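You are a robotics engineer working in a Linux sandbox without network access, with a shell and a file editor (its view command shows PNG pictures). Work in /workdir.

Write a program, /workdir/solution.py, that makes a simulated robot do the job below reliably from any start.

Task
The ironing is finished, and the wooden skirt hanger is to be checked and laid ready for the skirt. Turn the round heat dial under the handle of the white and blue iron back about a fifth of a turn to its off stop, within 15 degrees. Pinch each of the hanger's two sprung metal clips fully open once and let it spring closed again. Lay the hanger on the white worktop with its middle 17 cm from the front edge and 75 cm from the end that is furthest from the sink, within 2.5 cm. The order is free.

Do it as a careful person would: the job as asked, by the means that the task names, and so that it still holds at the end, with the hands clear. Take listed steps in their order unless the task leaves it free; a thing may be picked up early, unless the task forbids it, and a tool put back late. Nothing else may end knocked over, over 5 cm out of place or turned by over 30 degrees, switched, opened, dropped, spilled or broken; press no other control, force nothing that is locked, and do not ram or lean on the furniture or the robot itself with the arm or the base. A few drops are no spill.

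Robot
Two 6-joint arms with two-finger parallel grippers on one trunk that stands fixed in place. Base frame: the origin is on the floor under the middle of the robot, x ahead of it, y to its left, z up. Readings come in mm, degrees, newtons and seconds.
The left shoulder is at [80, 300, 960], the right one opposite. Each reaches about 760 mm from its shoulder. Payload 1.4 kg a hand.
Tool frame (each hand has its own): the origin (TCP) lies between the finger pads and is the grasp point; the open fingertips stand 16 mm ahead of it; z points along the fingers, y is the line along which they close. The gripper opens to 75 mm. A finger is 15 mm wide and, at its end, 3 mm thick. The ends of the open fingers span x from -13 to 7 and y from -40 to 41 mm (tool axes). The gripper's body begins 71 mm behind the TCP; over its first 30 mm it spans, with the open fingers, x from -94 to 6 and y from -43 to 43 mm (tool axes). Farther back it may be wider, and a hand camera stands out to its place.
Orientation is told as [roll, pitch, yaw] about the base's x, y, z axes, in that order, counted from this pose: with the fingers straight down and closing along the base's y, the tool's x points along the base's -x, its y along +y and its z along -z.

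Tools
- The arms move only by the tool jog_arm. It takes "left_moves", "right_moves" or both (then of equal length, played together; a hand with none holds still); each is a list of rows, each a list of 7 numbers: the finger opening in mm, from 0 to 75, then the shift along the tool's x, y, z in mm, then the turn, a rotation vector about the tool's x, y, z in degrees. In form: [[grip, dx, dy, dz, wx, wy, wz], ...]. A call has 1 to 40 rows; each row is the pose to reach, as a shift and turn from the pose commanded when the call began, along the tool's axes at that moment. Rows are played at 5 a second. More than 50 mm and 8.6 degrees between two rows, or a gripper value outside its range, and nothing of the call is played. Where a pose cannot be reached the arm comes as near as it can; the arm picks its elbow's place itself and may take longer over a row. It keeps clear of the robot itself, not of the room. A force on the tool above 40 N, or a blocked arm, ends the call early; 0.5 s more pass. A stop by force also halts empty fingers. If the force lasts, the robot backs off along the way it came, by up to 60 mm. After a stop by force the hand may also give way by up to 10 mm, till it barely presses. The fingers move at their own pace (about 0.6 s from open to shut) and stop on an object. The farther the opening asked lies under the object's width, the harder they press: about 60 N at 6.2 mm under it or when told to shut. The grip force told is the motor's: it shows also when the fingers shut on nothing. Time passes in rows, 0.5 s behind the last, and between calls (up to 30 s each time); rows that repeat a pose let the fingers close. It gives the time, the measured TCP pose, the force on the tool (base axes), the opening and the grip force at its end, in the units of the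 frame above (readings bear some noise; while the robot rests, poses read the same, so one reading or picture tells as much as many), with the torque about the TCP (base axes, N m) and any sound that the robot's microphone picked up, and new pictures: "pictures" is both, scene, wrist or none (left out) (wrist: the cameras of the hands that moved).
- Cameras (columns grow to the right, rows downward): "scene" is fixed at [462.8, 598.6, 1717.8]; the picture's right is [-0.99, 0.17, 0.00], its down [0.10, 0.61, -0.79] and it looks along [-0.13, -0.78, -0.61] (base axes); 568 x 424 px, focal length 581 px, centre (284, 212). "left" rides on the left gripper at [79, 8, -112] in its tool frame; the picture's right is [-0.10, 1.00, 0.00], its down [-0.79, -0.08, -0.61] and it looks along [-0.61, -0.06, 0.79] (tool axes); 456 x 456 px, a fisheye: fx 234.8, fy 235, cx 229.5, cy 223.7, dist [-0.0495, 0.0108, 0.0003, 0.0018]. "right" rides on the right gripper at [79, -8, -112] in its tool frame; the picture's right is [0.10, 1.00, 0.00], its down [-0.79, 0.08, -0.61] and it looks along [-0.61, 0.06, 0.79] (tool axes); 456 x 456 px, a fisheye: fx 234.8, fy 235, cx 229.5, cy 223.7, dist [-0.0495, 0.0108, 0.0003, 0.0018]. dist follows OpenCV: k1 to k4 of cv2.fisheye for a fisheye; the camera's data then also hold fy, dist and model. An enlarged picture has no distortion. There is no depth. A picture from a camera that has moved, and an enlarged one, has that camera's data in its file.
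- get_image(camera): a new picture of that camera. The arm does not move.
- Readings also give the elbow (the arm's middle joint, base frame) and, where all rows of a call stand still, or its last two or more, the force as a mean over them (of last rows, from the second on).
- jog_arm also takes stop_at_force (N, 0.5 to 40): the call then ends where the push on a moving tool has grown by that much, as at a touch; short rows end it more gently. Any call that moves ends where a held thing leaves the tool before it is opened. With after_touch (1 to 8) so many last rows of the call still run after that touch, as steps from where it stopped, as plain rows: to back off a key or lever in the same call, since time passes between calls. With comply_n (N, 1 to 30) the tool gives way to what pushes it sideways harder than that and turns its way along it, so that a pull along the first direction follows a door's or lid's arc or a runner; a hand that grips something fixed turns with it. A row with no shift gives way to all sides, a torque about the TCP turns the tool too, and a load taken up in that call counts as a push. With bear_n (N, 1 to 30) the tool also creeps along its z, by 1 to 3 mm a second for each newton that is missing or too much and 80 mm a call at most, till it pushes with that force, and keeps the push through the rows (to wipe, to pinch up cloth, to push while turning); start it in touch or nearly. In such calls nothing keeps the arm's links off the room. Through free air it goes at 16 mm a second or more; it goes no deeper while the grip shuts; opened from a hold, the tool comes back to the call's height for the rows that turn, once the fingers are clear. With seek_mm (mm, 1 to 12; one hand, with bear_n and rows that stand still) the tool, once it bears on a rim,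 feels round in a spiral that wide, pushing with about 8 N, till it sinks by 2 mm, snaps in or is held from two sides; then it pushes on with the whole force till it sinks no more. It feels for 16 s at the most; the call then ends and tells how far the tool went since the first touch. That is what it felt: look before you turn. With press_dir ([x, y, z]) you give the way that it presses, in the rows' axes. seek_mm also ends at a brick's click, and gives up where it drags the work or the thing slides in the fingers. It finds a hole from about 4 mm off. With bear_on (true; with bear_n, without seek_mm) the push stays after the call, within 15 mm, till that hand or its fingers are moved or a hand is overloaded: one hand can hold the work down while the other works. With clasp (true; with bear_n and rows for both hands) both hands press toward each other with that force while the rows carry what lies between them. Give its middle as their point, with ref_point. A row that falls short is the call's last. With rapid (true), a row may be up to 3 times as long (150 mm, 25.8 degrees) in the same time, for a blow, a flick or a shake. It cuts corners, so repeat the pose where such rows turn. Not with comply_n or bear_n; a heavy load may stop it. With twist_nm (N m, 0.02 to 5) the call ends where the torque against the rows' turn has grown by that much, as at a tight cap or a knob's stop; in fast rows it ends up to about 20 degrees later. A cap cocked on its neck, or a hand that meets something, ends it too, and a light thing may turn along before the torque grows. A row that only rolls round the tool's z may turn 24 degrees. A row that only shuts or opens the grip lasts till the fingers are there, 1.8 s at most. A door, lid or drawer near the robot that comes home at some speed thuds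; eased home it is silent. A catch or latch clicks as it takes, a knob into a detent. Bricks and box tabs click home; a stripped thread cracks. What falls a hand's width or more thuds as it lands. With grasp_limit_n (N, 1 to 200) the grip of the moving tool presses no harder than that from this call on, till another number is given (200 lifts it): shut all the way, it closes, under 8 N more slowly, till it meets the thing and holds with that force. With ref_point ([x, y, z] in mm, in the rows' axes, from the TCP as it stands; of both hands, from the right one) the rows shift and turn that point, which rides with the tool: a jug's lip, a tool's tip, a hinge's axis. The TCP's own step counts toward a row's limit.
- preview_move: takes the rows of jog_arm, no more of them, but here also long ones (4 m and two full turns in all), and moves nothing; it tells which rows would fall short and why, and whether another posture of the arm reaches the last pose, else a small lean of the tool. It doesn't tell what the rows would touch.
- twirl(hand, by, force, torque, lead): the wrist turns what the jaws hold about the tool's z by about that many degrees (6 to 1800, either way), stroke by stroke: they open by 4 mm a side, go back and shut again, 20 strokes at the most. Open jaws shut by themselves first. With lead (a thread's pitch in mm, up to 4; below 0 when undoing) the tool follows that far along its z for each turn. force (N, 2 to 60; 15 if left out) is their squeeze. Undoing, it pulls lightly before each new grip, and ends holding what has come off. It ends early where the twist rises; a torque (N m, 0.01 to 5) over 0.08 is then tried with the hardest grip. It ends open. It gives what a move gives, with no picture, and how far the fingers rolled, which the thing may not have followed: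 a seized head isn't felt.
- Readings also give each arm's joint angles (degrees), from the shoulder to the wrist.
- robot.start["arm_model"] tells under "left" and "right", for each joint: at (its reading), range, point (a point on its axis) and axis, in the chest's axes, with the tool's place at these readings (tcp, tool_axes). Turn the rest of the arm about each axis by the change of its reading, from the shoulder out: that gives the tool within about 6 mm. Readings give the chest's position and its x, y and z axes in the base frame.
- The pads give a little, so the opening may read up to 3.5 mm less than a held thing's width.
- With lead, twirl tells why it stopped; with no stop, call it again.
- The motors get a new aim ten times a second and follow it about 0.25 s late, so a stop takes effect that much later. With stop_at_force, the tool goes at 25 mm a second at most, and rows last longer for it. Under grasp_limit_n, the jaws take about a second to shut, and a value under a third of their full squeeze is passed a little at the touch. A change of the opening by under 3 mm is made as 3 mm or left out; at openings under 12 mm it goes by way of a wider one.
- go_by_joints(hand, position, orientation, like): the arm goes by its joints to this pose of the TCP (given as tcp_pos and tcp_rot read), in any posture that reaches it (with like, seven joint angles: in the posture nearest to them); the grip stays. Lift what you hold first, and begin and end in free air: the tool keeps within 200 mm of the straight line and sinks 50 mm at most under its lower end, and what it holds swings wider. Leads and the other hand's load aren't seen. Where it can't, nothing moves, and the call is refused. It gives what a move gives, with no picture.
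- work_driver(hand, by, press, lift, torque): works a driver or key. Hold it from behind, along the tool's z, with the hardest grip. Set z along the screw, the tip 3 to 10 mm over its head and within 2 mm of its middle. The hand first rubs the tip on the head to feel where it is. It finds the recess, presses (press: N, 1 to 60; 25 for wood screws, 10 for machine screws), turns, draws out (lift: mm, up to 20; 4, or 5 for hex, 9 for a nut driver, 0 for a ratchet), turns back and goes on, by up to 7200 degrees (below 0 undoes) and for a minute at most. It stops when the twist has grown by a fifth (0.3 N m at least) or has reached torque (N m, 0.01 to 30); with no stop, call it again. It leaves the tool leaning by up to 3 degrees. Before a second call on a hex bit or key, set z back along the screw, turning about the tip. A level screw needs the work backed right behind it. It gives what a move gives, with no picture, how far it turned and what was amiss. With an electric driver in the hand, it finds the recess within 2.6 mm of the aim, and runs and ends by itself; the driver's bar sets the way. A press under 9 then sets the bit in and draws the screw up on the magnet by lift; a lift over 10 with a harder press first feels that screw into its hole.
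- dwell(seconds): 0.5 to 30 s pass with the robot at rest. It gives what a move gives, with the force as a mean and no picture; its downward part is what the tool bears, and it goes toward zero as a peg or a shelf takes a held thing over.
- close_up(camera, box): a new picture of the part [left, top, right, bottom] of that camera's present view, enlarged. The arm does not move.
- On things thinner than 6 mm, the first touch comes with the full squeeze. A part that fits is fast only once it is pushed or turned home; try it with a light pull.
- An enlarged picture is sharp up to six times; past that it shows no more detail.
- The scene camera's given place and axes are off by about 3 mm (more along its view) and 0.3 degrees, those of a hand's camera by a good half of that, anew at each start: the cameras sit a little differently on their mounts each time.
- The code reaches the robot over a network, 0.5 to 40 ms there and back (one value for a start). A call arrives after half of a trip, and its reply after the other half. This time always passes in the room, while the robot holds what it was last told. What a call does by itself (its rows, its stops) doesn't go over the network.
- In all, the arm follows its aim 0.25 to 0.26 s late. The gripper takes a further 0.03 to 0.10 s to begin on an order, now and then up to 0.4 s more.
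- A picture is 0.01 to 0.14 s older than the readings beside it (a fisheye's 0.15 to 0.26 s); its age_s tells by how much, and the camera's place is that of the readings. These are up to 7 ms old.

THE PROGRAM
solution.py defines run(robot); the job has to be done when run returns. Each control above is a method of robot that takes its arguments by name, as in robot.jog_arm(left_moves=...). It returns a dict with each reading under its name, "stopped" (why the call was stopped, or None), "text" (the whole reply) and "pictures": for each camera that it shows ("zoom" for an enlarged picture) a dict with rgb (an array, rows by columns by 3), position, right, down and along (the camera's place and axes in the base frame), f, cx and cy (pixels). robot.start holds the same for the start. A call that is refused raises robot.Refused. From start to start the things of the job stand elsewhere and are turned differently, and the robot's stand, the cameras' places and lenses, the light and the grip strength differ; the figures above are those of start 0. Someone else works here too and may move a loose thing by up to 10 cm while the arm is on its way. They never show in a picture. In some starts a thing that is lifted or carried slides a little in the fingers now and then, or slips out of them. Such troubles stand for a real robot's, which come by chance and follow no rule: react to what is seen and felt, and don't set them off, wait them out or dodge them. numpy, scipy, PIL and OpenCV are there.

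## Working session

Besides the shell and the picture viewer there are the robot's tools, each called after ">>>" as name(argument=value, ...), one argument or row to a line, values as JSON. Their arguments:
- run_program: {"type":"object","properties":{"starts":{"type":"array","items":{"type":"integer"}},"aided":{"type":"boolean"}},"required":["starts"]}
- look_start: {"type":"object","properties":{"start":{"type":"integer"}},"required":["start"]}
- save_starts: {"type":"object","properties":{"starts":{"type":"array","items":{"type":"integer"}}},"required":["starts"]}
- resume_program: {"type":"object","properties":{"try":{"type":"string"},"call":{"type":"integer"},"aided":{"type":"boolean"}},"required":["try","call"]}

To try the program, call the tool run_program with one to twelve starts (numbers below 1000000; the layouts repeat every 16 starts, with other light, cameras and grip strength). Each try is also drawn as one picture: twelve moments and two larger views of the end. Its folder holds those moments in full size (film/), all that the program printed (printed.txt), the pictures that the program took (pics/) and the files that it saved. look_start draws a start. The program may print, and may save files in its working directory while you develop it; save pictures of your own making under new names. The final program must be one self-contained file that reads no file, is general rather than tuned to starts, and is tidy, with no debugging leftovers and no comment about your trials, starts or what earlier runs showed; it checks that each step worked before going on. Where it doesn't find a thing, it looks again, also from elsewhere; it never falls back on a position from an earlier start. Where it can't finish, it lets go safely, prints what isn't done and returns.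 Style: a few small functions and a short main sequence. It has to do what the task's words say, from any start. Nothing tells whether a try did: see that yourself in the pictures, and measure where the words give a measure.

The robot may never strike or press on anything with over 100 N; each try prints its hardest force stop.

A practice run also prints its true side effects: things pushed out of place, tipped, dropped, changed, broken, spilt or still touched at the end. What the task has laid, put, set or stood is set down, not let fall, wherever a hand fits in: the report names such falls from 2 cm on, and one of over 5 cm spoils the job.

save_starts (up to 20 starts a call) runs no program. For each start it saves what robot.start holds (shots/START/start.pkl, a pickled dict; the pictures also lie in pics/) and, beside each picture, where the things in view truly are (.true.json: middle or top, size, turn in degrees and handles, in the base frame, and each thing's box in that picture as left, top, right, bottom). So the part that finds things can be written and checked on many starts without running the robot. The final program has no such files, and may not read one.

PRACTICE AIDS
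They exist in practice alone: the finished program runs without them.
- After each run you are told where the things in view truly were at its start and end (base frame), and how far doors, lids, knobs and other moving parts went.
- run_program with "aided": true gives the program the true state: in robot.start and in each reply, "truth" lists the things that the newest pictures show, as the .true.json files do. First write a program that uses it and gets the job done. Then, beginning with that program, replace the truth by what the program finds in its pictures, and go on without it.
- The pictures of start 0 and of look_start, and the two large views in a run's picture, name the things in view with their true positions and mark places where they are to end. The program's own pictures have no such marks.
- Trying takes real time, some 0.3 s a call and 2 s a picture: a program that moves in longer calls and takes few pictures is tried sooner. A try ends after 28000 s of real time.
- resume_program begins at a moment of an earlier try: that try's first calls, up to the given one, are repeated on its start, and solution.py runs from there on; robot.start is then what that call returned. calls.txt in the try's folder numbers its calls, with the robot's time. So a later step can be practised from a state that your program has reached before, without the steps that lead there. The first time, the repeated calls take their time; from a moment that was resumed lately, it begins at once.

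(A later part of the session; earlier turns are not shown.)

>>> run_program(
  starts=[1000,1001,1002,1003,1004,1005,1006,1007,1008,1009,1010,1011],
)

```text
start 1000: the program ran to its end; ended at 201 s after 106 calls; force stops 0; side effects: none; picture: runs/028_start1000/film.png
truly, at the start (base frame, mm): steam iron heat dial middle [575.0, -571.0, 1018.0], turned to 70.0 degrees (shut 0.0, open 270.0); skirt hanger left clip middle [565.0, -177.0, 923.0], turned to -0.0 degrees (shut 0.0, open 22.0); skirt hanger right clip middle [345.0, -177.0, 923.0], turned to -0.0 degrees (shut 0.0, open 22.0); skirt hanger middle [455.0, -198.0, 916.0], turned -180.0 degrees; white worktop top [480.0, -150.0, 910.0], turned -180.0 degrees; washer programme dial middle [299.0, 170.0, 754.0], turned to 0.0 degrees (shut 0.0, open 300.0); washer start button middle [305.0, 373.0, 730.0], slid to -0.0 (shut 0.0, open 3.0); washer extra rinse button middle [305.0, 417.0, 730.0], slid to -0.0 (shut 0.0, open 3.0); washer spin speed button middle [305.0, 461.0, 730.0], slid to -0.0 (shut 0.0, open 3.0); steam iron middle [569.0, -569.0, 1035.0], turned 160.0 degrees; detergent drawer middle [367.0, 610.0, 736.0], slid to 0.0 (shut 0.0, open 150.0); steam iron cord middle [621.0, -638.0, 918.0]; handkerchief middle [718.0, 422.0, 918.0], its own corners [[817.0, 533.0, 919.0], [610.0, 518.0, 918.0], [619.0, 311.0, 918.0], [826.0, 324.0, 918.0]], 100% lying open
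truly, at the end (base frame, mm): steam iron heat dial middle [575.0, -571.0, 1018.0], turned to 0.0 degrees (shut 0.0, open 270.0); skirt hanger left clip middle [584.0, 10.0, 923.0], turned to -0.0 degrees (shut 0.0, open 22.0); skirt hanger right clip middle [394.0, 120.0, 923.0], turned to -0.0 degrees (shut 0.0, open 22.0); skirt hanger middle [479.0, 47.0, 916.0], turned 150.0 degrees; white worktop top [480.0, -150.0, 910.0], turned -180.0 degrees; washer spin speed button middle [305.0, 461.0, 730.0], slid to -0.0 (shut 0.0, open 3.0); washer extra rinse button middle [305.0, 417.0, 730.0], slid to -0.0 (shut 0.0, open 3.0); washer start button middle [305.0, 373.0, 730.0], slid to -0.0 (shut 0.0, open 3.0); detergent drawer middle [367.0, 610.0, 736.0], slid to 0.0 (shut 0.0, open 150.0); steam iron middle [569.0, -569.0, 1035.0], turned 160.0 degrees; boiler mains switch middle [211.0, -687.0, 1101.0], turned to 10.0 degrees (shut -10.0, open 10.0)
truly, parts that move: steam iron heat dial turns from 0 (shut) to 270 (open) degrees: 70 at the start, -0 to 70 on the way, 0 at the end; skirt hanger left clip turns from 0 (shut) to 22 (open) degrees: -0 at the start, -0 to 22 on the way, -0 at the end; skirt hanger right clip turns from 0 (shut) to 22 (open) degrees: -0 at the start, -0 to 22 on the way, -0 at the end; washer programme dial turns from 0 (shut) to 300 (open) degrees: 0 at the start, 0 to 0 on the way, 0 at the end; washer start button slides from 0 (shut) to 3 (open) mm: -0 at the start, -0 to -0 on the way, -0 at the end; washer extra rinse button slides from 0 (shut) to 3 (open) mm: -0 at the start, -0 to -0 on the way, -0 at the end; washer spin speed button slides from 0 (shut) to 3 (open) mm: -0 at the start, -0 to -0 on the way, -0 at the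 end; detergent drawer slides from 0 (shut) to 150 (open) mm: 0 at the start, 0 to 0 on the way, 0 at the end

start 1001: the program ran to its end; ended at 206 s after 108 calls; force stops 0; side effects: none; picture: runs/028_start1001/film.png
truly, at the start (base frame, mm): steam iron heat dial middle [575.0, -521.0, 1018.0], turned to 70.0 degrees (shut 0.0, open 270.0); skirt hanger left clip middle [567.0, -176.0, 923.0], turned to -0.0 degrees (shut 0.0, open 22.0); skirt hanger right clip middle [347.0, -176.0, 923.0], turned to -0.0 degrees (shut 0.0, open 22.0); skirt hanger middle [457.0, -197.0, 916.0], turned -180.0 degrees; white worktop top [480.0, -100.0, 910.0], turned -180.0 degrees; washer programme dial middle [299.0, 220.0, 754.0], turned to 0.0 degrees (shut 0.0, open 300.0); washer start button middle [305.0, 423.0, 730.0], slid to -0.0 (shut 0.0, open 3.0); washer extra rinse button middle [305.0, 467.0, 730.0], slid to -0.0 (shut 0.0, open 3.0); steam iron middle [569.0, -519.0, 1035.0], turned 160.0 degrees; washer spin speed button middle [305.0, 511.0, 730.0], slid to -0.0 (shut 0.0, open 3.0); steam iron cord middle [621.0, -588.0, 918.0]
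truly, at the end (base frame, mm): steam iron heat dial middle [575.0, -521.0, 1018.0], turned to 0.0 degrees (shut 0.0, open 270.0); skirt hanger left clip middle [595.0, 73.0, 923.0], turned to -0.0 degrees (shut 0.0, open 22.0); skirt hanger right clip middle [395.0, 165.0, 923.0], turned to -0.0 degrees (shut 0.0, open 22.0); skirt hanger middle [486.0, 100.0, 916.0], turned 155.0 degrees; white worktop top [480.0, -100.0, 910.0], turned -180.0 degrees; washer spin speed button middle [305.0, 511.0, 730.0], slid to -0.0 (shut 0.0, open 3.0); washer extra rinse button middle [305.0, 467.0, 730.0], slid to -0.0 (shut 0.0, open 3.0); washer start button middle [305.0, 423.0, 730.0], slid to -0.0 (shut 0.0, open 3.0); boiler mains switch middle [211.0, -637.0, 1101.0], turned to 10.0 degrees (shut -10.0, open 10.0); steam iron middle [569.0, -519.0, 1035.0], turned 160.0 degrees; detergent drawer middle [367.0, 660.0, 736.0], slid to 0.0 (shut 0.0, open 150.0); steam iron cord middle [621.0, -588.0, 918.0]; washer programme dial middle [299.0, 220.0, 754.0], turned to 0.0 degrees (shut 0.0, open 300.0)
truly, parts that move: steam iron heat dial turns from 0 (shut) to 270 (open) degrees: 70 at the start, -0 to 70 on the way, 0 at the end; skirt hanger left clip turns from 0 (shut) to 22 (open) degrees: -0 at the start, -0 to 22 on the way, -0 at the end; skirt hanger right clip turns from 0 (shut) to 22 (open) degrees: -0 at the start, -0 to 22 on the way, -0 at the end; washer programme dial turns from 0 (shut) to 300 (open) degrees: 0 at the start, 0 to 0 on the way, 0 at the end; washer start button slides from 0 (shut) to 3 (open) mm: -0 at the start, -0 to -0 on the way, -0 at the end; washer extra rinse button slides from 0 (shut) to 3 (open) mm: -0 at the start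, -0 to -0 on the way, -0 at the end; washer spin speed button slides from 0 (shut) to 3 (open) mm: -0 at the start, -0 to -0 on the way, -0 at the end; detergent drawer slides from 0 (shut) to 150 (open) mm: 0 at the start, 0 to 0 on the way, 0 at the end

start 1002: the program ran to its end; ended at 228 s after 120 calls; force stops 0; side effects: none; picture: runs/028_start1002/film.png
truly, at the start (base frame, mm): steam iron heat dial middle [575.0, -521.0, 1018.0], turned to 70.0 degrees (shut 0.0, open 270.0); skirt hanger left clip middle [581.0, -158.0, 923.0], turned to -0.0 degrees (shut 0.0, open 22.0); skirt hanger right clip middle [361.0, -158.0, 923.0], turned to -0.0 degrees (shut 0.0, open 22.0); skirt hanger middle [471.0, -179.0, 916.0], turned -180.0 degrees; white worktop top [480.0, -100.0, 910.0], turned -180.0 degrees; washer programme dial middle [299.0, 220.0, 754.0], turned to 0.0 degrees (shut 0.0, open 300.0); washer start button middle [305.0, 423.0, 730.0], slid to -0.0 (shut 0.0, open 3.0); washer extra rinse button middle [305.0, 467.0, 730.0], slid to -0.0 (shut 0.0, open 3.0); steam iron middle [569.0, -519.0, 1035.0], turned 160.0 degrees; washer spin speed button middle [305.0, 511.0, 730.0], slid to -0.0 (shut 0.0, open 3.0); steam iron cord middle [621.0, -588.0, 918.0]
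truly, at the end (base frame, mm): steam iron heat dial middle [575.0, -521.0, 1018.0], turned to 0.0 degrees (shut 0.0, open 270.0); skirt hanger left clip middle [589.0, 68.0, 923.0], turned to -0.0 degrees (shut 0.0, open 22.0); skirt hanger right clip middle [392.0, 165.0, 923.0], turned to -0.0 degrees (shut 0.0, open 22.0); skirt hanger middle [481.0, 98.0, 916.0], turned 154.0 degrees; white worktop top [480.0, -100.0, 910.0], turned -180.0 degrees; washer spin speed button middle [305.0, 511.0, 730.0], slid to -0.0 (shut 0.0, open 3.0); washer extra rinse button middle [305.0, 467.0, 730.0], slid to -0.0 (shut 0.0, open 3.0); washer start button middle [305.0, 423.0, 730.0], slid to -0.0 (shut 0.0, open 3.0); boiler mains switch middle [211.0, -637.0, 1101.0], turned to 10.0 degrees (shut -10.0, open 10.0); steam iron middle [569.0, -519.0, 1035.0], turned 160.0 degrees; detergent drawer middle [367.0, 660.0, 736.0], slid to 0.0 (shut 0.0, open 150.0); washer programme dial middle [299.0, 220.0, 754.0], turned to 0.0 degrees (shut 0.0, open 300.0); steam iron cord middle [621.0, -588.0, 918.0]
truly, parts that move: steam iron heat dial turns from 0 (shut) to 270 (open) degrees: 70 at the start, -0 to 70 on the way, 0 at the end; skirt hanger left clip turns from 0 (shut) to 22 (open) degrees: -0 at the start, -0 to 22 on the way, -0 at the end; skirt hanger right clip turns from 0 (shut) to 22 (open) degrees: -0 at the start, -0 to 22 on the way, -0 at the end; washer programme dial turns from 0 (shut) to 300 (open) degrees: 0 at the start, 0 to 0 on the way, 0 at the end; washer start button slides from 0 (shut) to 3 (open) mm: -0 at the start, -0 to -0 on the way, -0 at the end; washer extra rinse button slides from 0 (shut) to 3 (open) mm: -0 at the start,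 -0 to -0 on the way, -0 at the end; washer spin speed button slides from 0 (shut) to 3 (open) mm: -0 at the start, -0 to -0 on the way, -0 at the end; detergent drawer slides from 0 (shut) to 150 (open) mm: 0 at the start, 0 to 0 on the way, 0 at the end
Trouble in the step 'pinch both clips': the hanger is no longer where it was seen

start 1003: the program ran to its end; ended at 294 s after 150 calls; force stops 0; side effects: none; picture: runs/028_start1003/film.png
truly, at the start (base frame, mm): steam iron heat dial middle [575.0, -571.0, 1018.0], turned to 70.0 degrees (shut 0.0, open 270.0); skirt hanger left clip middle [554.0, -148.0, 923.0], turned to -0.0 degrees (shut 0.0, open 22.0); skirt hanger right clip middle [334.0, -148.0, 923.0], turned to -0.0 degrees (shut 0.0, open 22.0); skirt hanger middle [444.0, -169.0, 916.0], turned -180.0 degrees; white worktop top [480.0, -150.0, 910.0], turned -180.0 degrees; washer programme dial middle [299.0, 170.0, 754.0], turned to 0.0 degrees (shut 0.0, open 300.0); washer start button middle [305.0, 373.0, 730.0], slid to -0.0 (shut 0.0, open 3.0); washer extra rinse button middle [305.0, 417.0, 730.0], slid to -0.0 (shut 0.0, open 3.0); washer spin speed button middle [305.0, 461.0, 730.0], slid to -0.0 (shut 0.0, open 3.0); steam iron middle [569.0, -569.0, 1035.0], turned 160.0 degrees; steam iron cord middle [621.0, -638.0, 918.0]; detergent drawer middle [367.0, 610.0, 736.0], slid to 0.0 (shut 0.0, open 150.0); handkerchief middle [718.0, 422.0, 918.0], its own corners [[817.0, 533.0, 919.0], [610.0, 518.0, 918.0], [619.0, 311.0, 918.0], [826.0, 324.0, 918.0]], 100% lying open
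truly, at the end (base frame, mm): steam iron heat dial middle [575.0, -571.0, 1018.0], turned to 0.0 degrees (shut 0.0, open 270.0); skirt hanger left clip middle [582.0, 13.0, 923.0], turned to -0.0 degrees (shut 0.0, open 22.0); skirt hanger right clip middle [391.0, 123.0, 923.0], turned to -0.0 degrees (shut 0.0, open 22.0); skirt hanger middle [476.0, 50.0, 916.0], turned 150.0 degrees; white worktop top [480.0, -150.0, 910.0], turned -180.0 degrees; washer spin speed button middle [305.0, 461.0, 730.0], slid to -0.0 (shut 0.0, open 3.0); washer extra rinse button middle [305.0, 417.0, 730.0], slid to -0.0 (shut 0.0, open 3.0); washer start button middle [305.0, 373.0, 730.0], slid to -0.0 (shut 0.0, open 3.0); detergent drawer middle [367.0, 610.0, 736.0], slid to 0.0 (shut 0.0, open 150.0); steam iron middle [569.0, -569.0, 1035.0], turned 160.0 degrees; boiler mains switch middle [211.0, -687.0, 1101.0], turned to 10.0 degrees (shut -10.0, open 10.0)
truly, parts that move: steam iron heat dial turns from 0 (shut) to 270 (open) degrees: 70 at the start, -0 to 70 on the way, 0 at the end; skirt hanger left clip turns from 0 (shut) to 22 (open) degrees: -0 at the start, -0 to 22 on the way, -0 at the end; skirt hanger right clip turns from 0 (shut) to 22 (open) degrees: -0 at the start, -0 to 22 on the way, -0 at the end; washer programme dial turns from 0 (shut) to 300 (open) degrees: 0 at the start, 0 to 0 on the way, 0 at the end; washer start button slides from 0 (shut) to 3 (open) mm: -0 at the start, -0 to -0 on the way, -0 at the end; washer extra rinse button slides from 0 (shut) to 3 (open) mm: -0 at the start, -0 to -0 on the way, -0 at the end; washer spin speed button slides from 0 (shut) to 3 (open) mm: -0 at the start, -0 to -0 on the way, -0 at the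 end; detergent drawer slides from 0 (shut) to 150 (open) mm: 0 at the start, 0 to 0 on the way, 0 at the end
Trouble in the step 'pinch both clips': the hanger is no longer where it was seen

start 1004: the program ran to its end; ended at 361 s after 184 calls; force stops 0; side effects: none; picture: runs/028_start1004/film.png
truly, at the start (base frame, mm): steam iron heat dial middle [575.0, -521.0, 1018.0], turned to 70.0 degrees (shut 0.0, open 270.0); skirt hanger left clip middle [587.0, -230.0, 923.0], turned to -0.0 degrees (shut 0.0, open 22.0); skirt hanger right clip middle [367.0, -230.0, 923.0], turned to -0.0 degrees (shut 0.0, open 22.0); skirt hanger middle [477.0, -251.0, 916.0], turned -180.0 degrees; white worktop top [480.0, -100.0, 910.0], turned -180.0 degrees; washer extra rinse button middle [305.0, 467.0, 730.0], slid to -0.0 (shut 0.0, open 3.0); washer spin speed button middle [305.0, 511.0, 730.0], slid to -0.0 (shut 0.0, open 3.0); washer start button middle [305.0, 423.0, 730.0], slid to -0.0 (shut 0.0, open 3.0); boiler mains switch middle [211.0, -637.0, 1101.0], turned to 10.0 degrees (shut -10.0, open 10.0); steam iron middle [569.0, -519.0, 1035.0], turned 160.0 degrees; detergent drawer middle [367.0, 660.0, 736.0], slid to 0.0 (shut 0.0, open 150.0); washer programme dial middle [299.0, 220.0, 754.0], turned to 0.0 degrees (shut 0.0, open 300.0); steam iron cord middle [621.0, -588.0, 918.0]
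truly, at the end (base frame, mm): steam iron heat dial middle [575.0, -521.0, 1018.0], turned to 0.0 degrees (shut 0.0, open 270.0); skirt hanger left clip middle [597.0, 81.0, 923.0], turned to -0.0 degrees (shut 0.0, open 22.0); skirt hanger right clip middle [399.0, 175.0, 923.0], turned to -0.0 degrees (shut 0.0, open 22.0); skirt hanger middle [489.0, 109.0, 916.0], turned 155.0 degrees; white worktop top [480.0, -100.0, 910.0], turned -180.0 degrees; washer spin speed button middle [305.0, 511.0, 730.0], slid to -0.0 (shut 0.0, open 3.0); washer extra rinse button middle [305.0, 467.0, 730.0], slid to -0.0 (shut 0.0, open 3.0); washer start button middle [305.0, 423.0, 730.0], slid to -0.0 (shut 0.0, open 3.0); steam iron middle [569.0, -519.0, 1035.0], turned 160.0 degrees; detergent drawer middle [367.0, 660.0, 736.0], slid to 0.0 (shut 0.0, open 150.0); steam iron cord middle [621.0, -588.0, 918.0]
truly, parts that move: steam iron heat dial turns from 0 (shut) to 270 (open) degrees: 70 at the start, -0 to 70 on the way, 0 at the end; skirt hanger left clip turns from 0 (shut) to 22 (open) degrees: -0 at the start, -0 to 22 on the way, -0 at the end; skirt hanger right clip turns from 0 (shut) to 22 (open) degrees: -0 at the start, -0 to 22 on the way, -0 at the end; washer extra rinse button slides from 0 (shut) to 3 (open) mm: -0 at the start, -0 to -0 on the way, -0 at the end; washer spin speed button slides from 0 (shut) to 3 (open) mm: -0 at the start, -0 to -0 on the way, -0 at the end; washer start button slides from 0 (shut) to 3 (open) mm: -0 at the start, -0 to -0 on the way, -0 at the end; boiler mains switch turns from -10 (shut) to 10 (open) degrees: 10 at the start, 10 to 10 on the way, 10 at the end; detergent drawer slides from 0 (shut) to 150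 (open) mm: 0 at the start, 0 to 0 on the way, 0 at the end
Trouble in the step 'pinch both clips': the hanger is no longer where it was seen

start 1005: the program ran to its end; ended at 206 s after 107 calls; force stops 0; side effects: none; picture: runs/028_start1005/film.png
truly, at the start (base frame, mm): steam iron heat dial middle [575.0, -521.0, 1018.0], turned to 70.0 degrees (shut 0.0, open 270.0); skirt hanger left clip middle [575.0, -186.0, 923.0], turned to -0.0 degrees (shut 0.0, open 22.0); skirt hanger right clip middle [355.0, -186.0, 923.0], turned to -0.0 degrees (shut 0.0, open 22.0); skirt hanger middle [465.0, -207.0, 916.0], turned -180.0 degrees; white worktop top [480.0, -100.0, 910.0], turned -180.0 degrees; washer programme dial middle [299.0, 220.0, 754.0], turned to 0.0 degrees (shut 0.0, open 300.0); washer start button middle [305.0, 423.0, 730.0], slid to -0.0 (shut 0.0, open 3.0); washer extra rinse button middle [305.0, 467.0, 730.0], slid to -0.0 (shut 0.0, open 3.0); steam iron middle [569.0, -519.0, 1035.0], turned 160.0 degrees; washer spin speed button middle [305.0, 511.0, 730.0], slid to -0.0 (shut 0.0, open 3.0); steam iron cord middle [621.0, -588.0, 918.0]
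truly, at the end (base frame, mm): steam iron heat dial middle [578.0, -521.0, 1018.0], turned to 0.0 degrees (shut 0.0, open 270.0); skirt hanger left clip middle [595.0, 64.0, 923.0], turned to -0.0 degrees (shut 0.0, open 22.0); skirt hanger right clip middle [398.0, 162.0, 923.0], turned to -0.0 degrees (shut 0.0, open 22.0); skirt hanger middle [487.0, 95.0, 916.0], turned 153.0 degrees; white worktop top [480.0, -100.0, 910.0], turned -180.0 degrees; washer spin speed button middle [305.0, 511.0, 730.0], slid to -0.0 (shut 0.0, open 3.0); washer extra rinse button middle [305.0, 467.0, 730.0], slid to -0.0 (shut 0.0, open 3.0); washer start button middle [305.0, 423.0, 730.0], slid to -0.0 (shut 0.0, open 3.0); boiler mains switch middle [211.0, -637.0, 1101.0], turned to 10.0 degrees (shut -10.0, open 10.0); steam iron middle [572.0, -519.0, 1035.0], turned 159.0 degrees; detergent drawer middle [367.0, 660.0, 736.0], slid to 0.0 (shut 0.0, open 150.0); steam iron cord middle [622.0, -587.0, 918.0]; washer programme dial middle [299.0, 220.0, 754.0], turned to 0.0 degrees (shut 0.0, open 300.0)
truly, parts that move: steam iron heat dial turns from 0 (shut) to 270 (open) degrees: 70 at the start, -0 to 70 on the way, 0 at the end; skirt hanger left clip turns from 0 (shut) to 22 (open) degrees: -0 at the start, -0 to 22 on the way, -0 at the end; skirt hanger right clip turns from 0 (shut) to 22 (open) degrees: -0 at the start, -0 to 22 on the way, -0 at the end; washer programme dial turns from 0 (shut) to 300 (open) degrees: 0 at the start, 0 to 0 on the way, 0 at the end; washer start button slides from 0 (shut) to 3 (open) mm: -0 at the start, -0 to -0 on the way, -0 at the end; washer extra rinse button slides from 0 (shut) to 3 (open) mm: -0 at the start,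 -0 to -0 on the way, -0 at the end; washer spin speed button slides from 0 (shut) to 3 (open) mm: -0 at the start, -0 to -0 on the way, -0 at the end; detergent drawer slides from 0 (shut) to 150 (open) mm: 0 at the start, 0 to 0 on the way, 0 at the end

start 1006: the program ran to its end; ended at 285 s after 147 calls; force stops 0; side effects: none; picture: runs/028_start1006/film.png
truly, at the start (base frame, mm): steam iron heat dial middle [575.0, -621.0, 1018.0], turned to 70.0 degrees (shut 0.0, open 270.0); skirt hanger left clip middle [551.0, -194.0, 923.0], turned to -0.0 degrees (shut 0.0, open 22.0); skirt hanger right clip middle [331.0, -194.0, 923.0], turned to -0.0 degrees (shut 0.0, open 22.0); skirt hanger middle [441.0, -215.0, 916.0], turned -180.0 degrees; white worktop top [480.0, -200.0, 910.0], turned -180.0 degrees; washer start button middle [305.0, 323.0, 730.0], slid to -0.0 (shut 0.0, open 3.0); washer extra rinse button middle [305.0, 367.0, 730.0], slid to -0.0 (shut 0.0, open 3.0); washer spin speed button middle [305.0, 411.0, 730.0], slid to -0.0 (shut 0.0, open 3.0); washer programme dial middle [299.0, 120.0, 754.0], turned to 0.0 degrees (shut 0.0, open 300.0); steam iron middle [569.0, -619.0, 1035.0], turned 160.0 degrees; detergent drawer middle [367.0, 560.0, 736.0], slid to 0.0 (shut 0.0, open 150.0); handkerchief middle [718.0, 372.0, 918.0], its own corners [[817.0, 483.0, 919.0], [610.0, 468.0, 918.0], [619.0, 261.0, 918.0], [826.0, 274.0, 918.0]], 100% lying open
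truly, at the end (base frame, mm): steam iron heat dial middle [575.0, -621.0, 1018.0], turned to 0.0 degrees (shut 0.0, open 270.0); skirt hanger left clip middle [583.0, -47.0, 923.0], turned to -0.0 degrees (shut 0.0, open 22.0); skirt hanger right clip middle [403.0, 78.0, 923.0], turned to -0.0 degrees (shut 0.0, open 22.0); skirt hanger middle [481.0, -2.0, 916.0], turned 145.0 degrees; white worktop top [480.0, -200.0, 910.0], turned -180.0 degrees; washer spin speed button middle [305.0, 411.0, 730.0], slid to -0.0 (shut 0.0, open 3.0); detergent drawer middle [367.0, 560.0, 736.0], slid to 0.0 (shut 0.0, open 150.0); washer extra rinse button middle [305.0, 367.0, 730.0], slid to -0.0 (shut 0.0, open 3.0); washer start button middle [305.0, 323.0, 730.0], slid to -0.0 (shut 0.0, open 3.0); bucket handle middle [349.0, -69.0, 666.0], turned to -0.0 degrees (shut 0.0, open 200.0); steam iron middle [569.0, -619.0, 1035.0], turned 160.0 degrees
truly, parts that move: steam iron heat dial turns from 0 (shut) to 270 (open) degrees: 70 at the start, -0 to 70 on the way, 0 at the end; skirt hanger left clip turns from 0 (shut) to 22 (open) degrees: -0 at the start, -0 to 22 on the way, -0 at the end; skirt hanger right clip turns from 0 (shut) to 22 (open) degrees: -0 at the start, -0 to 22 on the way, -0 at the end; washer start button slides from 0 (shut) to 3 (open) mm: -0 at the start, -0 to -0 on the way, -0 at the end; washer extra rinse button slides from 0 (shut) to 3 (open) mm: -0 at the start, -0 to -0 on the way, -0 at the end; washer spin speed button slides from 0 (shut) to 3 (open) mm: -0 at the start, -0 to -0 on the way, -0 at the end; washer programme dial turns from 0 (shut) to 300 (open) degrees: 0 at the start, 0 to 0 on the way, 0 at the end; detergent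 drawer slides from 0 (shut) to 150 (open) mm: 0 at the start, 0 to 0 on the way, 0 at the end

start 1007: the program ran to its end; ended at 227 s after 116 calls; force stops 0; side effects: none; picture: runs/028_start1007/film.png
truly, at the start (base frame, mm): steam iron heat dial middle [575.0, -421.0, 1018.0], turned to 70.0 degrees (shut 0.0, open 270.0); skirt hanger left clip middle [582.0, -126.0, 923.0], turned to -0.0 degrees (shut 0.0, open 22.0); skirt hanger right clip middle [362.0, -126.0, 923.0], turned to -0.0 degrees (shut 0.0, open 22.0); skirt hanger middle [472.0, -147.0, 916.0], turned -180.0 degrees; white worktop top [480.0, 0.0, 910.0], turned -180.0 degrees; washer start button middle [305.0, 523.0, 730.0], slid to -0.0 (shut 0.0, open 3.0); washer programme dial middle [299.0, 320.0, 754.0], turned to 0.0 degrees (shut 0.0, open 300.0); washer extra rinse button middle [305.0, 567.0, 730.0], slid to -0.0 (shut 0.0, open 3.0); steam iron middle [569.0, -419.0, 1035.0], turned 160.0 degrees; washer spin speed button middle [305.0, 611.0, 730.0], slid to -0.0 (shut 0.0, open 3.0); steam iron cord middle [621.0, -488.0, 918.0]; detergent drawer middle [367.0, 760.0, 736.0], slid to 0.0 (shut 0.0, open 150.0)
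truly, at the end (base frame, mm): steam iron heat dial middle [575.0, -421.0, 1018.0], turned to 0.0 degrees (shut 0.0, open 270.0); skirt hanger left clip middle [598.0, 199.0, 923.0], turned to -0.0 degrees (shut 0.0, open 22.0); skirt hanger right clip middle [382.0, 245.0, 923.0], turned to -0.0 degrees (shut 0.0, open 22.0); skirt hanger middle [486.0, 202.0, 916.0], turned 168.0 degrees; white worktop top [480.0, 0.0, 910.0], turned -180.0 degrees; boiler mains switch middle [211.0, -537.0, 1101.0], turned to 10.0 degrees (shut -10.0, open 10.0); washer programme dial middle [299.0, 320.0, 754.0], turned to 0.0 degrees (shut 0.0, open 300.0); steam iron middle [569.0, -419.0, 1035.0], turned 160.0 degrees
truly, parts that move: steam iron heat dial turns from 0 (shut) to 270 (open) degrees: 70 at the start, -0 to 70.2 on the way, 0 at the end; skirt hanger left clip turns from 0 (shut) to 22 (open) degrees: -0 at the start, -0 to 22 on the way, -0 at the end; skirt hanger right clip turns from 0 (shut) to 22 (open) degrees: -0 at the start, -0 to 22 on the way, -0 at the end; washer start button slides from 0 (shut) to 3 (open) mm: -0 at the start, -0 to -0 on the way, -0 at the end; washer programme dial turns from 0 (shut) to 300 (open) degrees: 0 at the start, 0 to 0 on the way, 0 at the end; washer extra rinse button slides from 0 (shut) to 3 (open) mm: -0 at the start, -0 to -0 on the way, -0 at the end; washer spin speed button slides from 0 (shut) to 3 (open) mm: -0 at the start, -0 to -0 on the way, -0 at the end; detergent drawer slides from 0 (shut) to 150 (open) mm: 0 at the start, 0 to 0 on the way, 0 at the end

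start 1008: the program ran to its end; ended at 272 s after 141 calls; force stops 0; side effects: none; picture: runs/028_start1008/film.png
truly, at the start (base frame, mm): steam iron heat dial middle [575.0, -571.0, 1018.0], turned to 70.0 degrees (shut 0.0, open 270.0); skirt hanger left clip middle [553.0, -176.0, 923.0], turned to -0.0 degrees (shut 0.0, open 22.0); skirt hanger right clip middle [333.0, -176.0, 923.0], turned to -0.0 degrees (shut 0.0, open 22.0); skirt hanger middle [443.0, -197.0, 916.0], turned -180.0 degrees; white worktop top [480.0, -150.0, 910.0], turned -180.0 degrees; washer programme dial middle [299.0, 170.0, 754.0], turned to 0.0 degrees (shut 0.0, open 300.0); washer start button middle [305.0, 373.0, 730.0], slid to -0.0 (shut 0.0, open 3.0); washer extra rinse button middle [305.0, 417.0, 730.0], slid to -0.0 (shut 0.0, open 3.0); washer spin speed button middle [305.0, 461.0, 730.0], slid to -0.0 (shut 0.0, open 3.0); steam iron middle [569.0, -569.0, 1035.0], turned 160.0 degrees; detergent drawer middle [367.0, 610.0, 736.0], slid to 0.0 (shut 0.0, open 150.0); steam iron cord middle [621.0, -638.0, 918.0]; handkerchief middle [718.0, 422.0, 918.0], its own corners [[817.0, 533.0, 919.0], [610.0, 518.0, 918.0], [619.0, 311.0, 918.0], [826.0, 324.0, 918.0]], 100% lying open
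truly, at the end (base frame, mm): steam iron heat dial middle [575.0, -571.0, 1018.0], turned to 0.0 degrees (shut 0.0, open 270.0); skirt hanger left clip middle [587.0, 14.0, 923.0], turned to -0.0 degrees (shut 0.0, open 22.0); skirt hanger right clip middle [397.0, 125.0, 923.0], turned to -0.0 degrees (shut 0.0, open 22.0); skirt hanger middle [482.0, 51.0, 916.0], turned 150.0 degrees; white worktop top [480.0, -150.0, 910.0], turned -180.0 degrees; washer spin speed button middle [305.0, 461.0, 730.0], slid to -0.0 (shut 0.0, open 3.0); washer extra rinse button middle [305.0, 417.0, 730.0], slid to -0.0 (shut 0.0, open 3.0); detergent drawer middle [367.0, 610.0, 736.0], slid to 0.0 (shut 0.0, open 150.0); washer start button middle [305.0, 373.0, 730.0], slid to -0.0 (shut 0.0, open 3.0); steam iron middle [569.0, -569.0, 1035.0], turned 160.0 degrees; boiler mains switch middle [211.0, -687.0, 1101.0], turned to 10.0 degrees (shut -10.0, open 10.0)
truly, parts that move: steam iron heat dial turns from 0 (shut) to 270 (open) degrees: 70 at the start, -0 to 70 on the way, 0 at the end; skirt hanger left clip turns from 0 (shut) to 22 (open) degrees: -0 at the start, -0 to 22 on the way, -0 at the end; skirt hanger right clip turns from 0 (shut) to 22 (open) degrees: -0 at the start, -0 to 22 on the way, -0 at the end; washer programme dial turns from 0 (shut) to 300 (open) degrees: 0 at the start, 0 to 0 on the way, 0 at the end; washer start button slides from 0 (shut) to 3 (open) mm: -0 at the start, -0 to -0 on the way, -0 at the end; washer extra rinse button slides from 0 (shut) to 3 (open) mm: -0 at the start, -0 to -0 on the way, -0 at the end; washer spin speed button slides from 0 (shut) to 3 (open) mm: -0 at the start, -0 to -0 on the way, -0 at the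 end; detergent drawer slides from 0 (shut) to 150 (open) mm: 0 at the start, 0 to 0 on the way, 0 at the end
Trouble in the step 'pinch both clips': the hanger is no longer where it was seen

start 1009: the program ran to its end; ended at 310 s after 160 calls; force stops 0; side effects: none; picture: runs/028_start1009/film.png
truly, at the start (base frame, mm): steam iron heat dial middle [625.0, -471.0, 1018.0], turned to 70.0 degrees (shut 0.0, open 270.0); skirt hanger left clip middle [629.0, -260.0, 923.0], turned to -0.0 degrees (shut 0.0, open 22.0); skirt hanger right clip middle [409.0, -260.0, 923.0], turned to -0.0 degrees (shut 0.0, open 22.0); skirt hanger middle [519.0, -281.0, 916.0], turned -180.0 degrees; white worktop top [530.0, -50.0, 910.0], turned -180.0 degrees; washer programme dial middle [349.0, 270.0, 754.0], turned to 0.0 degrees (shut 0.0, open 300.0); washer start button middle [355.0, 473.0, 730.0], slid to -0.0 (shut 0.0, open 3.0); washer extra rinse button middle [355.0, 517.0, 730.0], slid to -0.0 (shut 0.0, open 3.0); washer spin speed button middle [355.0, 561.0, 730.0], slid to -0.0 (shut 0.0, open 3.0); bucket handle middle [399.0, 81.0, 666.0], turned to -0.0 degrees (shut 0.0, open 200.0); boiler mains switch middle [261.0, -587.0, 1101.0], turned to 10.0 degrees (shut -10.0, open 10.0); steam iron middle [619.0, -469.0, 1035.0], turned 160.0 degrees; steam iron cord middle [671.0, -538.0, 918.0]; bucket middle [452.0, 5.0, 601.0], turned -180.0 degrees; detergent drawer middle [417.0, 710.0, 736.0], slid to 0.0 (shut 0.0, open 150.0)
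truly, at the end (base frame, mm): steam iron heat dial middle [625.0, -471.0, 1018.0], turned to 0.0 degrees (shut 0.0, open 270.0); skirt hanger left clip middle [645.0, 145.0, 923.0], turned to -0.0 degrees (shut 0.0, open 22.0); skirt hanger right clip middle [434.0, 206.0, 923.0], turned to -0.0 degrees (shut 0.0, open 22.0); skirt hanger middle [534.0, 155.0, 916.0], turned 164.0 degrees; white worktop top [530.0, -50.0, 910.0], turned -180.0 degrees; washer extra rinse button middle [355.0, 517.0, 730.0], slid to -0.0 (shut 0.0, open 3.0); washer spin speed button middle [355.0, 561.0, 730.0], slid to -0.0 (shut 0.0, open 3.0); washer start button middle [355.0, 473.0, 730.0], slid to -0.0 (shut 0.0, open 3.0); steam iron middle [619.0, -469.0, 1035.0], turned 160.0 degrees; washer programme dial middle [349.0, 270.0, 754.0], turned to 0.0 degrees (shut 0.0, open 300.0); detergent drawer middle [417.0, 710.0, 736.0], slid to 0.0 (shut 0.0, open 150.0)
truly, parts that move: steam iron heat dial turns from 0 (shut) to 270 (open) degrees: 70 at the start, -0 to 70 on the way, 0 at the end; skirt hanger left clip turns from 0 (shut) to 22 (open) degrees: -0 at the start, -0 to 22 on the way, -0 at the end; skirt hanger right clip turns from 0 (shut) to 22 (open) degrees: -0 at the start, -0 to 22 on the way, -0 at the end; washer programme dial turns from 0 (shut) to 300 (open) degrees: 0 at the start, 0 to 0 on the way, 0 at the end; washer start button slides from 0 (shut) to 3 (open) mm: -0 at the start, -0 to -0 on the way, -0 at the end; washer extra rinse button slides from 0 (shut) to 3 (open) mm: -0 at the start, -0 to -0 on the way, -0 at the end; washer spin speed button slides from 0 (shut) to 3 (open) mm: -0 at the start, -0 to -0 on the way, -0 at the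 end; bucket handle turns from 0 (shut) to 200 (open) degrees: -0 at the start, -0 to -0 on the way, -0 at the end
Trouble in the step 'pinch both clips': the hanger is no longer where it was seen

start 1010: the program ran to its end; ended at 245 s after 128 calls; force stops 0; side effects: none; picture: runs/028_start1010/film.png
truly, at the start (base frame, mm): steam iron heat dial middle [575.0, -421.0, 1018.0], turned to 70.0 degrees (shut 0.0, open 270.0); skirt hanger left clip middle [576.0, -85.0, 923.0], turned to -0.0 degrees (shut 0.0, open 22.0); skirt hanger right clip middle [356.0, -85.0, 923.0], turned to -0.0 degrees (shut 0.0, open 22.0); skirt hanger middle [466.0, -106.0, 916.0], turned -180.0 degrees; white worktop top [480.0, 0.0, 910.0], turned -180.0 degrees; washer programme dial middle [299.0, 320.0, 754.0], turned to 0.0 degrees (shut 0.0, open 300.0); washer start button middle [305.0, 523.0, 730.0], slid to -0.0 (shut 0.0, open 3.0); washer extra rinse button middle [305.0, 567.0, 730.0], slid to -0.0 (shut 0.0, open 3.0); steam iron middle [569.0, -419.0, 1035.0], turned 160.0 degrees; washer spin speed button middle [305.0, 611.0, 730.0], slid to -0.0 (shut 0.0, open 3.0); steam iron cord middle [621.0, -488.0, 918.0]; detergent drawer middle [367.0, 760.0, 736.0], slid to 0.0 (shut 0.0, open 150.0)
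truly, at the end (base frame, mm): steam iron heat dial middle [575.0, -421.0, 1018.0], turned to 0.0 degrees (shut 0.0, open 270.0); skirt hanger left clip middle [591.0, 185.0, 923.0], turned to -0.0 degrees (shut 0.0, open 22.0); skirt hanger right clip middle [376.0, 234.0, 923.0], turned to -0.0 degrees (shut 0.0, open 22.0); skirt hanger middle [479.0, 189.0, 916.0], turned 167.0 degrees; white worktop top [480.0, 0.0, 910.0], turned -180.0 degrees; steam iron middle [569.0, -419.0, 1035.0], turned 160.0 degrees; washer start button middle [305.0, 523.0, 730.0], slid to -0.0 (shut 0.0, open 3.0); washer programme dial middle [299.0, 320.0, 754.0], turned to 0.0 degrees (shut 0.0, open 300.0); steam iron cord middle [621.0, -488.0, 918.0]
truly, parts that move: steam iron heat dial turns from 0 (shut) to 270 (open) degrees: 70 at the start, -0 to 70.1 on the way, 0 at the end; skirt hanger left clip turns from 0 (shut) to 22 (open) degrees: -0 at the start, -0 to 22 on the way, -0 at the end; skirt hanger right clip turns from 0 (shut) to 22 (open) degrees: -0 at the start, -0 to 22 on the way, -0 at the end; washer programme dial turns from 0 (shut) to 300 (open) degrees: 0 at the start, 0 to 0 on the way, 0 at the end; washer start button slides from 0 (shut) to 3 (open) mm: -0 at the start, -0 to -0 on the way, -0 at the end; washer extra rinse button slides from 0 (shut) to 3 (open) mm: -0 at the start, -0 to -0 on the way, -0 at the end; washer spin speed button slides from 0 (shut) to 3 (open) mm: -0 at the start, -0 to -0 on the way, -0 at the end; detergent drawer slides from 0 (shut) to 150 (open) mm: 0 at the start, 0 to 0 on the way, 0 at the end

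start 1011: the program ran to its end; ended at 215 s after 113 calls; force stops 0; side effects: none; picture: runs/028_start1011/film.png
truly, at the start (base frame, mm): steam iron heat dial middle [625.0, -521.0, 1018.0], turned to 70.0 degrees (shut 0.0, open 270.0); skirt hanger left clip middle [601.0, -115.0, 923.0], turned to -0.0 degrees (shut 0.0, open 22.0); skirt hanger right clip middle [381.0, -115.0, 923.0], turned to -0.0 degrees (shut 0.0, open 22.0); skirt hanger middle [491.0, -136.0, 916.0], turned -180.0 degrees; white worktop top [530.0, -100.0, 910.0], turned -180.0 degrees; washer programme dial middle [349.0, 220.0, 754.0], turned to 0.0 degrees (shut 0.0, open 300.0); washer start button middle [355.0, 423.0, 730.0], slid to -0.0 (shut 0.0, open 3.0); washer extra rinse button middle [355.0, 467.0, 730.0], slid to -0.0 (shut 0.0, open 3.0); washer spin speed button middle [355.0, 511.0, 730.0], slid to -0.0 (shut 0.0, open 3.0); bucket handle middle [399.0, 31.0, 666.0], turned to -0.0 degrees (shut 0.0, open 200.0); detergent drawer middle [417.0, 660.0, 736.0], slid to 0.0 (shut 0.0, open 150.0); boiler mains switch middle [261.0, -637.0, 1101.0], turned to 10.0 degrees (shut -10.0, open 10.0); bucket middle [452.0, -45.0, 601.0], turned -180.0 degrees; steam iron middle [619.0, -519.0, 1035.0], turned 160.0 degrees
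truly, at the end (base frame, mm): steam iron heat dial middle [625.0, -521.0, 1018.0], turned to 0.0 degrees (shut 0.0, open 270.0); skirt hanger left clip middle [647.0, 76.0, 923.0], turned to -0.0 degrees (shut 0.0, open 22.0); skirt hanger right clip middle [444.0, 160.0, 923.0], turned to -0.0 degrees (shut 0.0, open 22.0); skirt hanger middle [537.0, 99.0, 916.0], turned 157.0 degrees; white worktop top [530.0, -100.0, 910.0], turned -180.0 degrees; boiler mains switch middle [261.0, -637.0, 1101.0], turned to 10.0 degrees (shut -10.0, open 10.0); washer spin speed button middle [355.0, 511.0, 730.0], slid to -0.0 (shut 0.0, open 3.0); washer extra rinse button middle [355.0, 467.0, 730.0], slid to -0.0 (shut 0.0, open 3.0); washer start button middle [355.0, 423.0, 730.0], slid to -0.0 (shut 0.0, open 3.0); steam iron middle [619.0, -518.0, 1035.0], turned 160.0 degrees; detergent drawer middle [417.0, 660.0, 736.0], slid to 0.0 (shut 0.0, open 150.0)
truly, parts that move: steam iron heat dial turns from 0 (shut) to 270 (open) degrees: 70 at the start, -0 to 70 on the way, 0 at the end; skirt hanger left clip turns from 0 (shut) to 22 (open) degrees: -0 at the start, -0 to 22 on the way, -0 at the end; skirt hanger right clip turns from 0 (shut) to 22 (open) degrees: -0 at the start, -0 to 22 on the way, -0 at the end; washer programme dial turns from 0 (shut) to 300 (open) degrees: 0 at the start, 0 to 0 on the way, 0 at the end; washer start button slides from 0 (shut) to 3 (open) mm: -0 at the start, -0 to -0 on the way, -0 at the end; washer extra rinse button slides from 0 (shut) to 3 (open) mm: -0 at the start, -0 to -0 on the way, -0 at the end; washer spin speed button slides from 0 (shut) to 3 (open) mm: -0 at the start, -0 to -0 on the way, -0 at the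 end; bucket handle turns from 0 (shut) to 200 (open) degrees: -0 at the start, -0 to -0 on the way, -0 at the end
```

```bash
cd /workdir && md5sum solution.py && grep -c DBG solution.py; cp solution.py keep/final028.py; ls runs/028_start1004 runs/028_start1004/pics | tr '\n' ' '; echo; head -c 600 runs/028_start1004/calls.txt; cat dev/mont.py
```

```text
5584bdb6a63db4b4687eeada3946e4ee  solution.py
0
runs/028_start1004: calls.txt film film.png pics printed.txt solution.py  runs/028_start1004/pics: 000_left.json 000_left.png 000_right.json 000_right.png 000_scene.json 000_scene.png 004_scene.json 004_scene.png 011_right.json 011_right.png 012_zoom.json 012_zoom.png 014_right.json 014_right.png 015_zoom.json 015_zoom.png 018_right.json 018_right.png 019_zoom.json 019_zoom.png 021_right.json 021_right.png 022_zoom.json 022_zoom.png 026_right.json 026_right.png 027_zoom.json 027_zoom.png 034_right.json 034_right.png 035_zoom.json 035_zoom.png 043_scene.json 043_scene.png 044_scene.json 044_scene.png 050_right.json 050_right.png 053_right.json 053_right.png 071_scene.json 071_scene.png 076_left.json 076_left.png 078_left.json 078_left.png 085_scene.json 085_scene.png 090_right.json 090_right.png 092_right.json 092_right.png 109_scene.json 109_scene.png 114_left.json 114_left.png 116_left.json 116_left.png 130_right.json 130_right.png 132_right.json 132_right.png 134_right.json 134_right.png 143_right.json 143_right.png 145_right.json 145_right.png 147_right.json 147_right.png 170_scene.json 170_scene.png 174_left.json 174_left.png 176_left.json 176_left.png 194_scene.json 194_scene.png 198_left.json 198_left.png 200_left.json 200_left.png 218_scene.json 218_scene.png 
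1 2.8 s jog_arm
2 5.3 s jog_arm
3 5.4 s get_image
4 7.2 s jog_arm
5 9.5 s jog_arm
6 11.7 s jog_arm
7 17.0 s jog_arm
8 17.1 s get_image
9 17.1 s close_up
10 19.3 s jog_arm
11 19.3 s get_image
12 19.4 s close_up
13 22.4 s jog_arm
14 22.4 s get_image
15 22.5 s close_up
16 24.6 s jog_arm
17 24.7 s get_image
18 24.7 s close_up
19 28.9 s jog_arm
20 31.4 s jog_arm
21 31.5 s get_image
22 31.6 s close_up
23 33.5 s jog_arm
24 39.9 s jog_arm
25 43.6 s jog_arm
26 45.2 s jog_arm
27 45.2 s get_image
28 45.3 s close_up
29 47.1 s jog_arm
30 52.4 s jog_arm
31 54.0 s jog_arm
32 55.7 s jog_arm
33 59.5 s jog_arm
import sys, cv2, numpy as np
def mont(files, cols, out, scale=1.0, labels=None):
    ims=[cv2.imread(f) if isinstance(f,str) else f for f in files]
    ims=[cv2.resize(i,None,fx=scale,fy=scale,interpolation=cv2.INTER_AREA if scale<1 else cv2.INTER_CUBIC) for i in ims]
    h=max(i.shape[0] for i in ims); w=max(i.shape[1] for i in ims)
    rows=(len(ims)+cols-1)//cols
    M=np.zeros((rows*h,cols*w,3),np.uint8)
    for k,i in enumerate(ims):
        i=i.copy()
        lab=labels[k] if labels else (files[k].split('/')[-1] if isinstance(files[k],str) else str(k))
        cv2.putText(i,str(lab),(4,14),0,0.45,(0,255,255),1)
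        M[k//cols*h:k//cols*h+i.shape[0],k%cols*w:k%cols*w+i.shape[1]]=i
    cv2.imwrite(out,M)
if __name__=='__main__':
    mont(sys.argv[4:],int(sys.argv[2]),sys.argv[1],float(sys.argv[3]))
```

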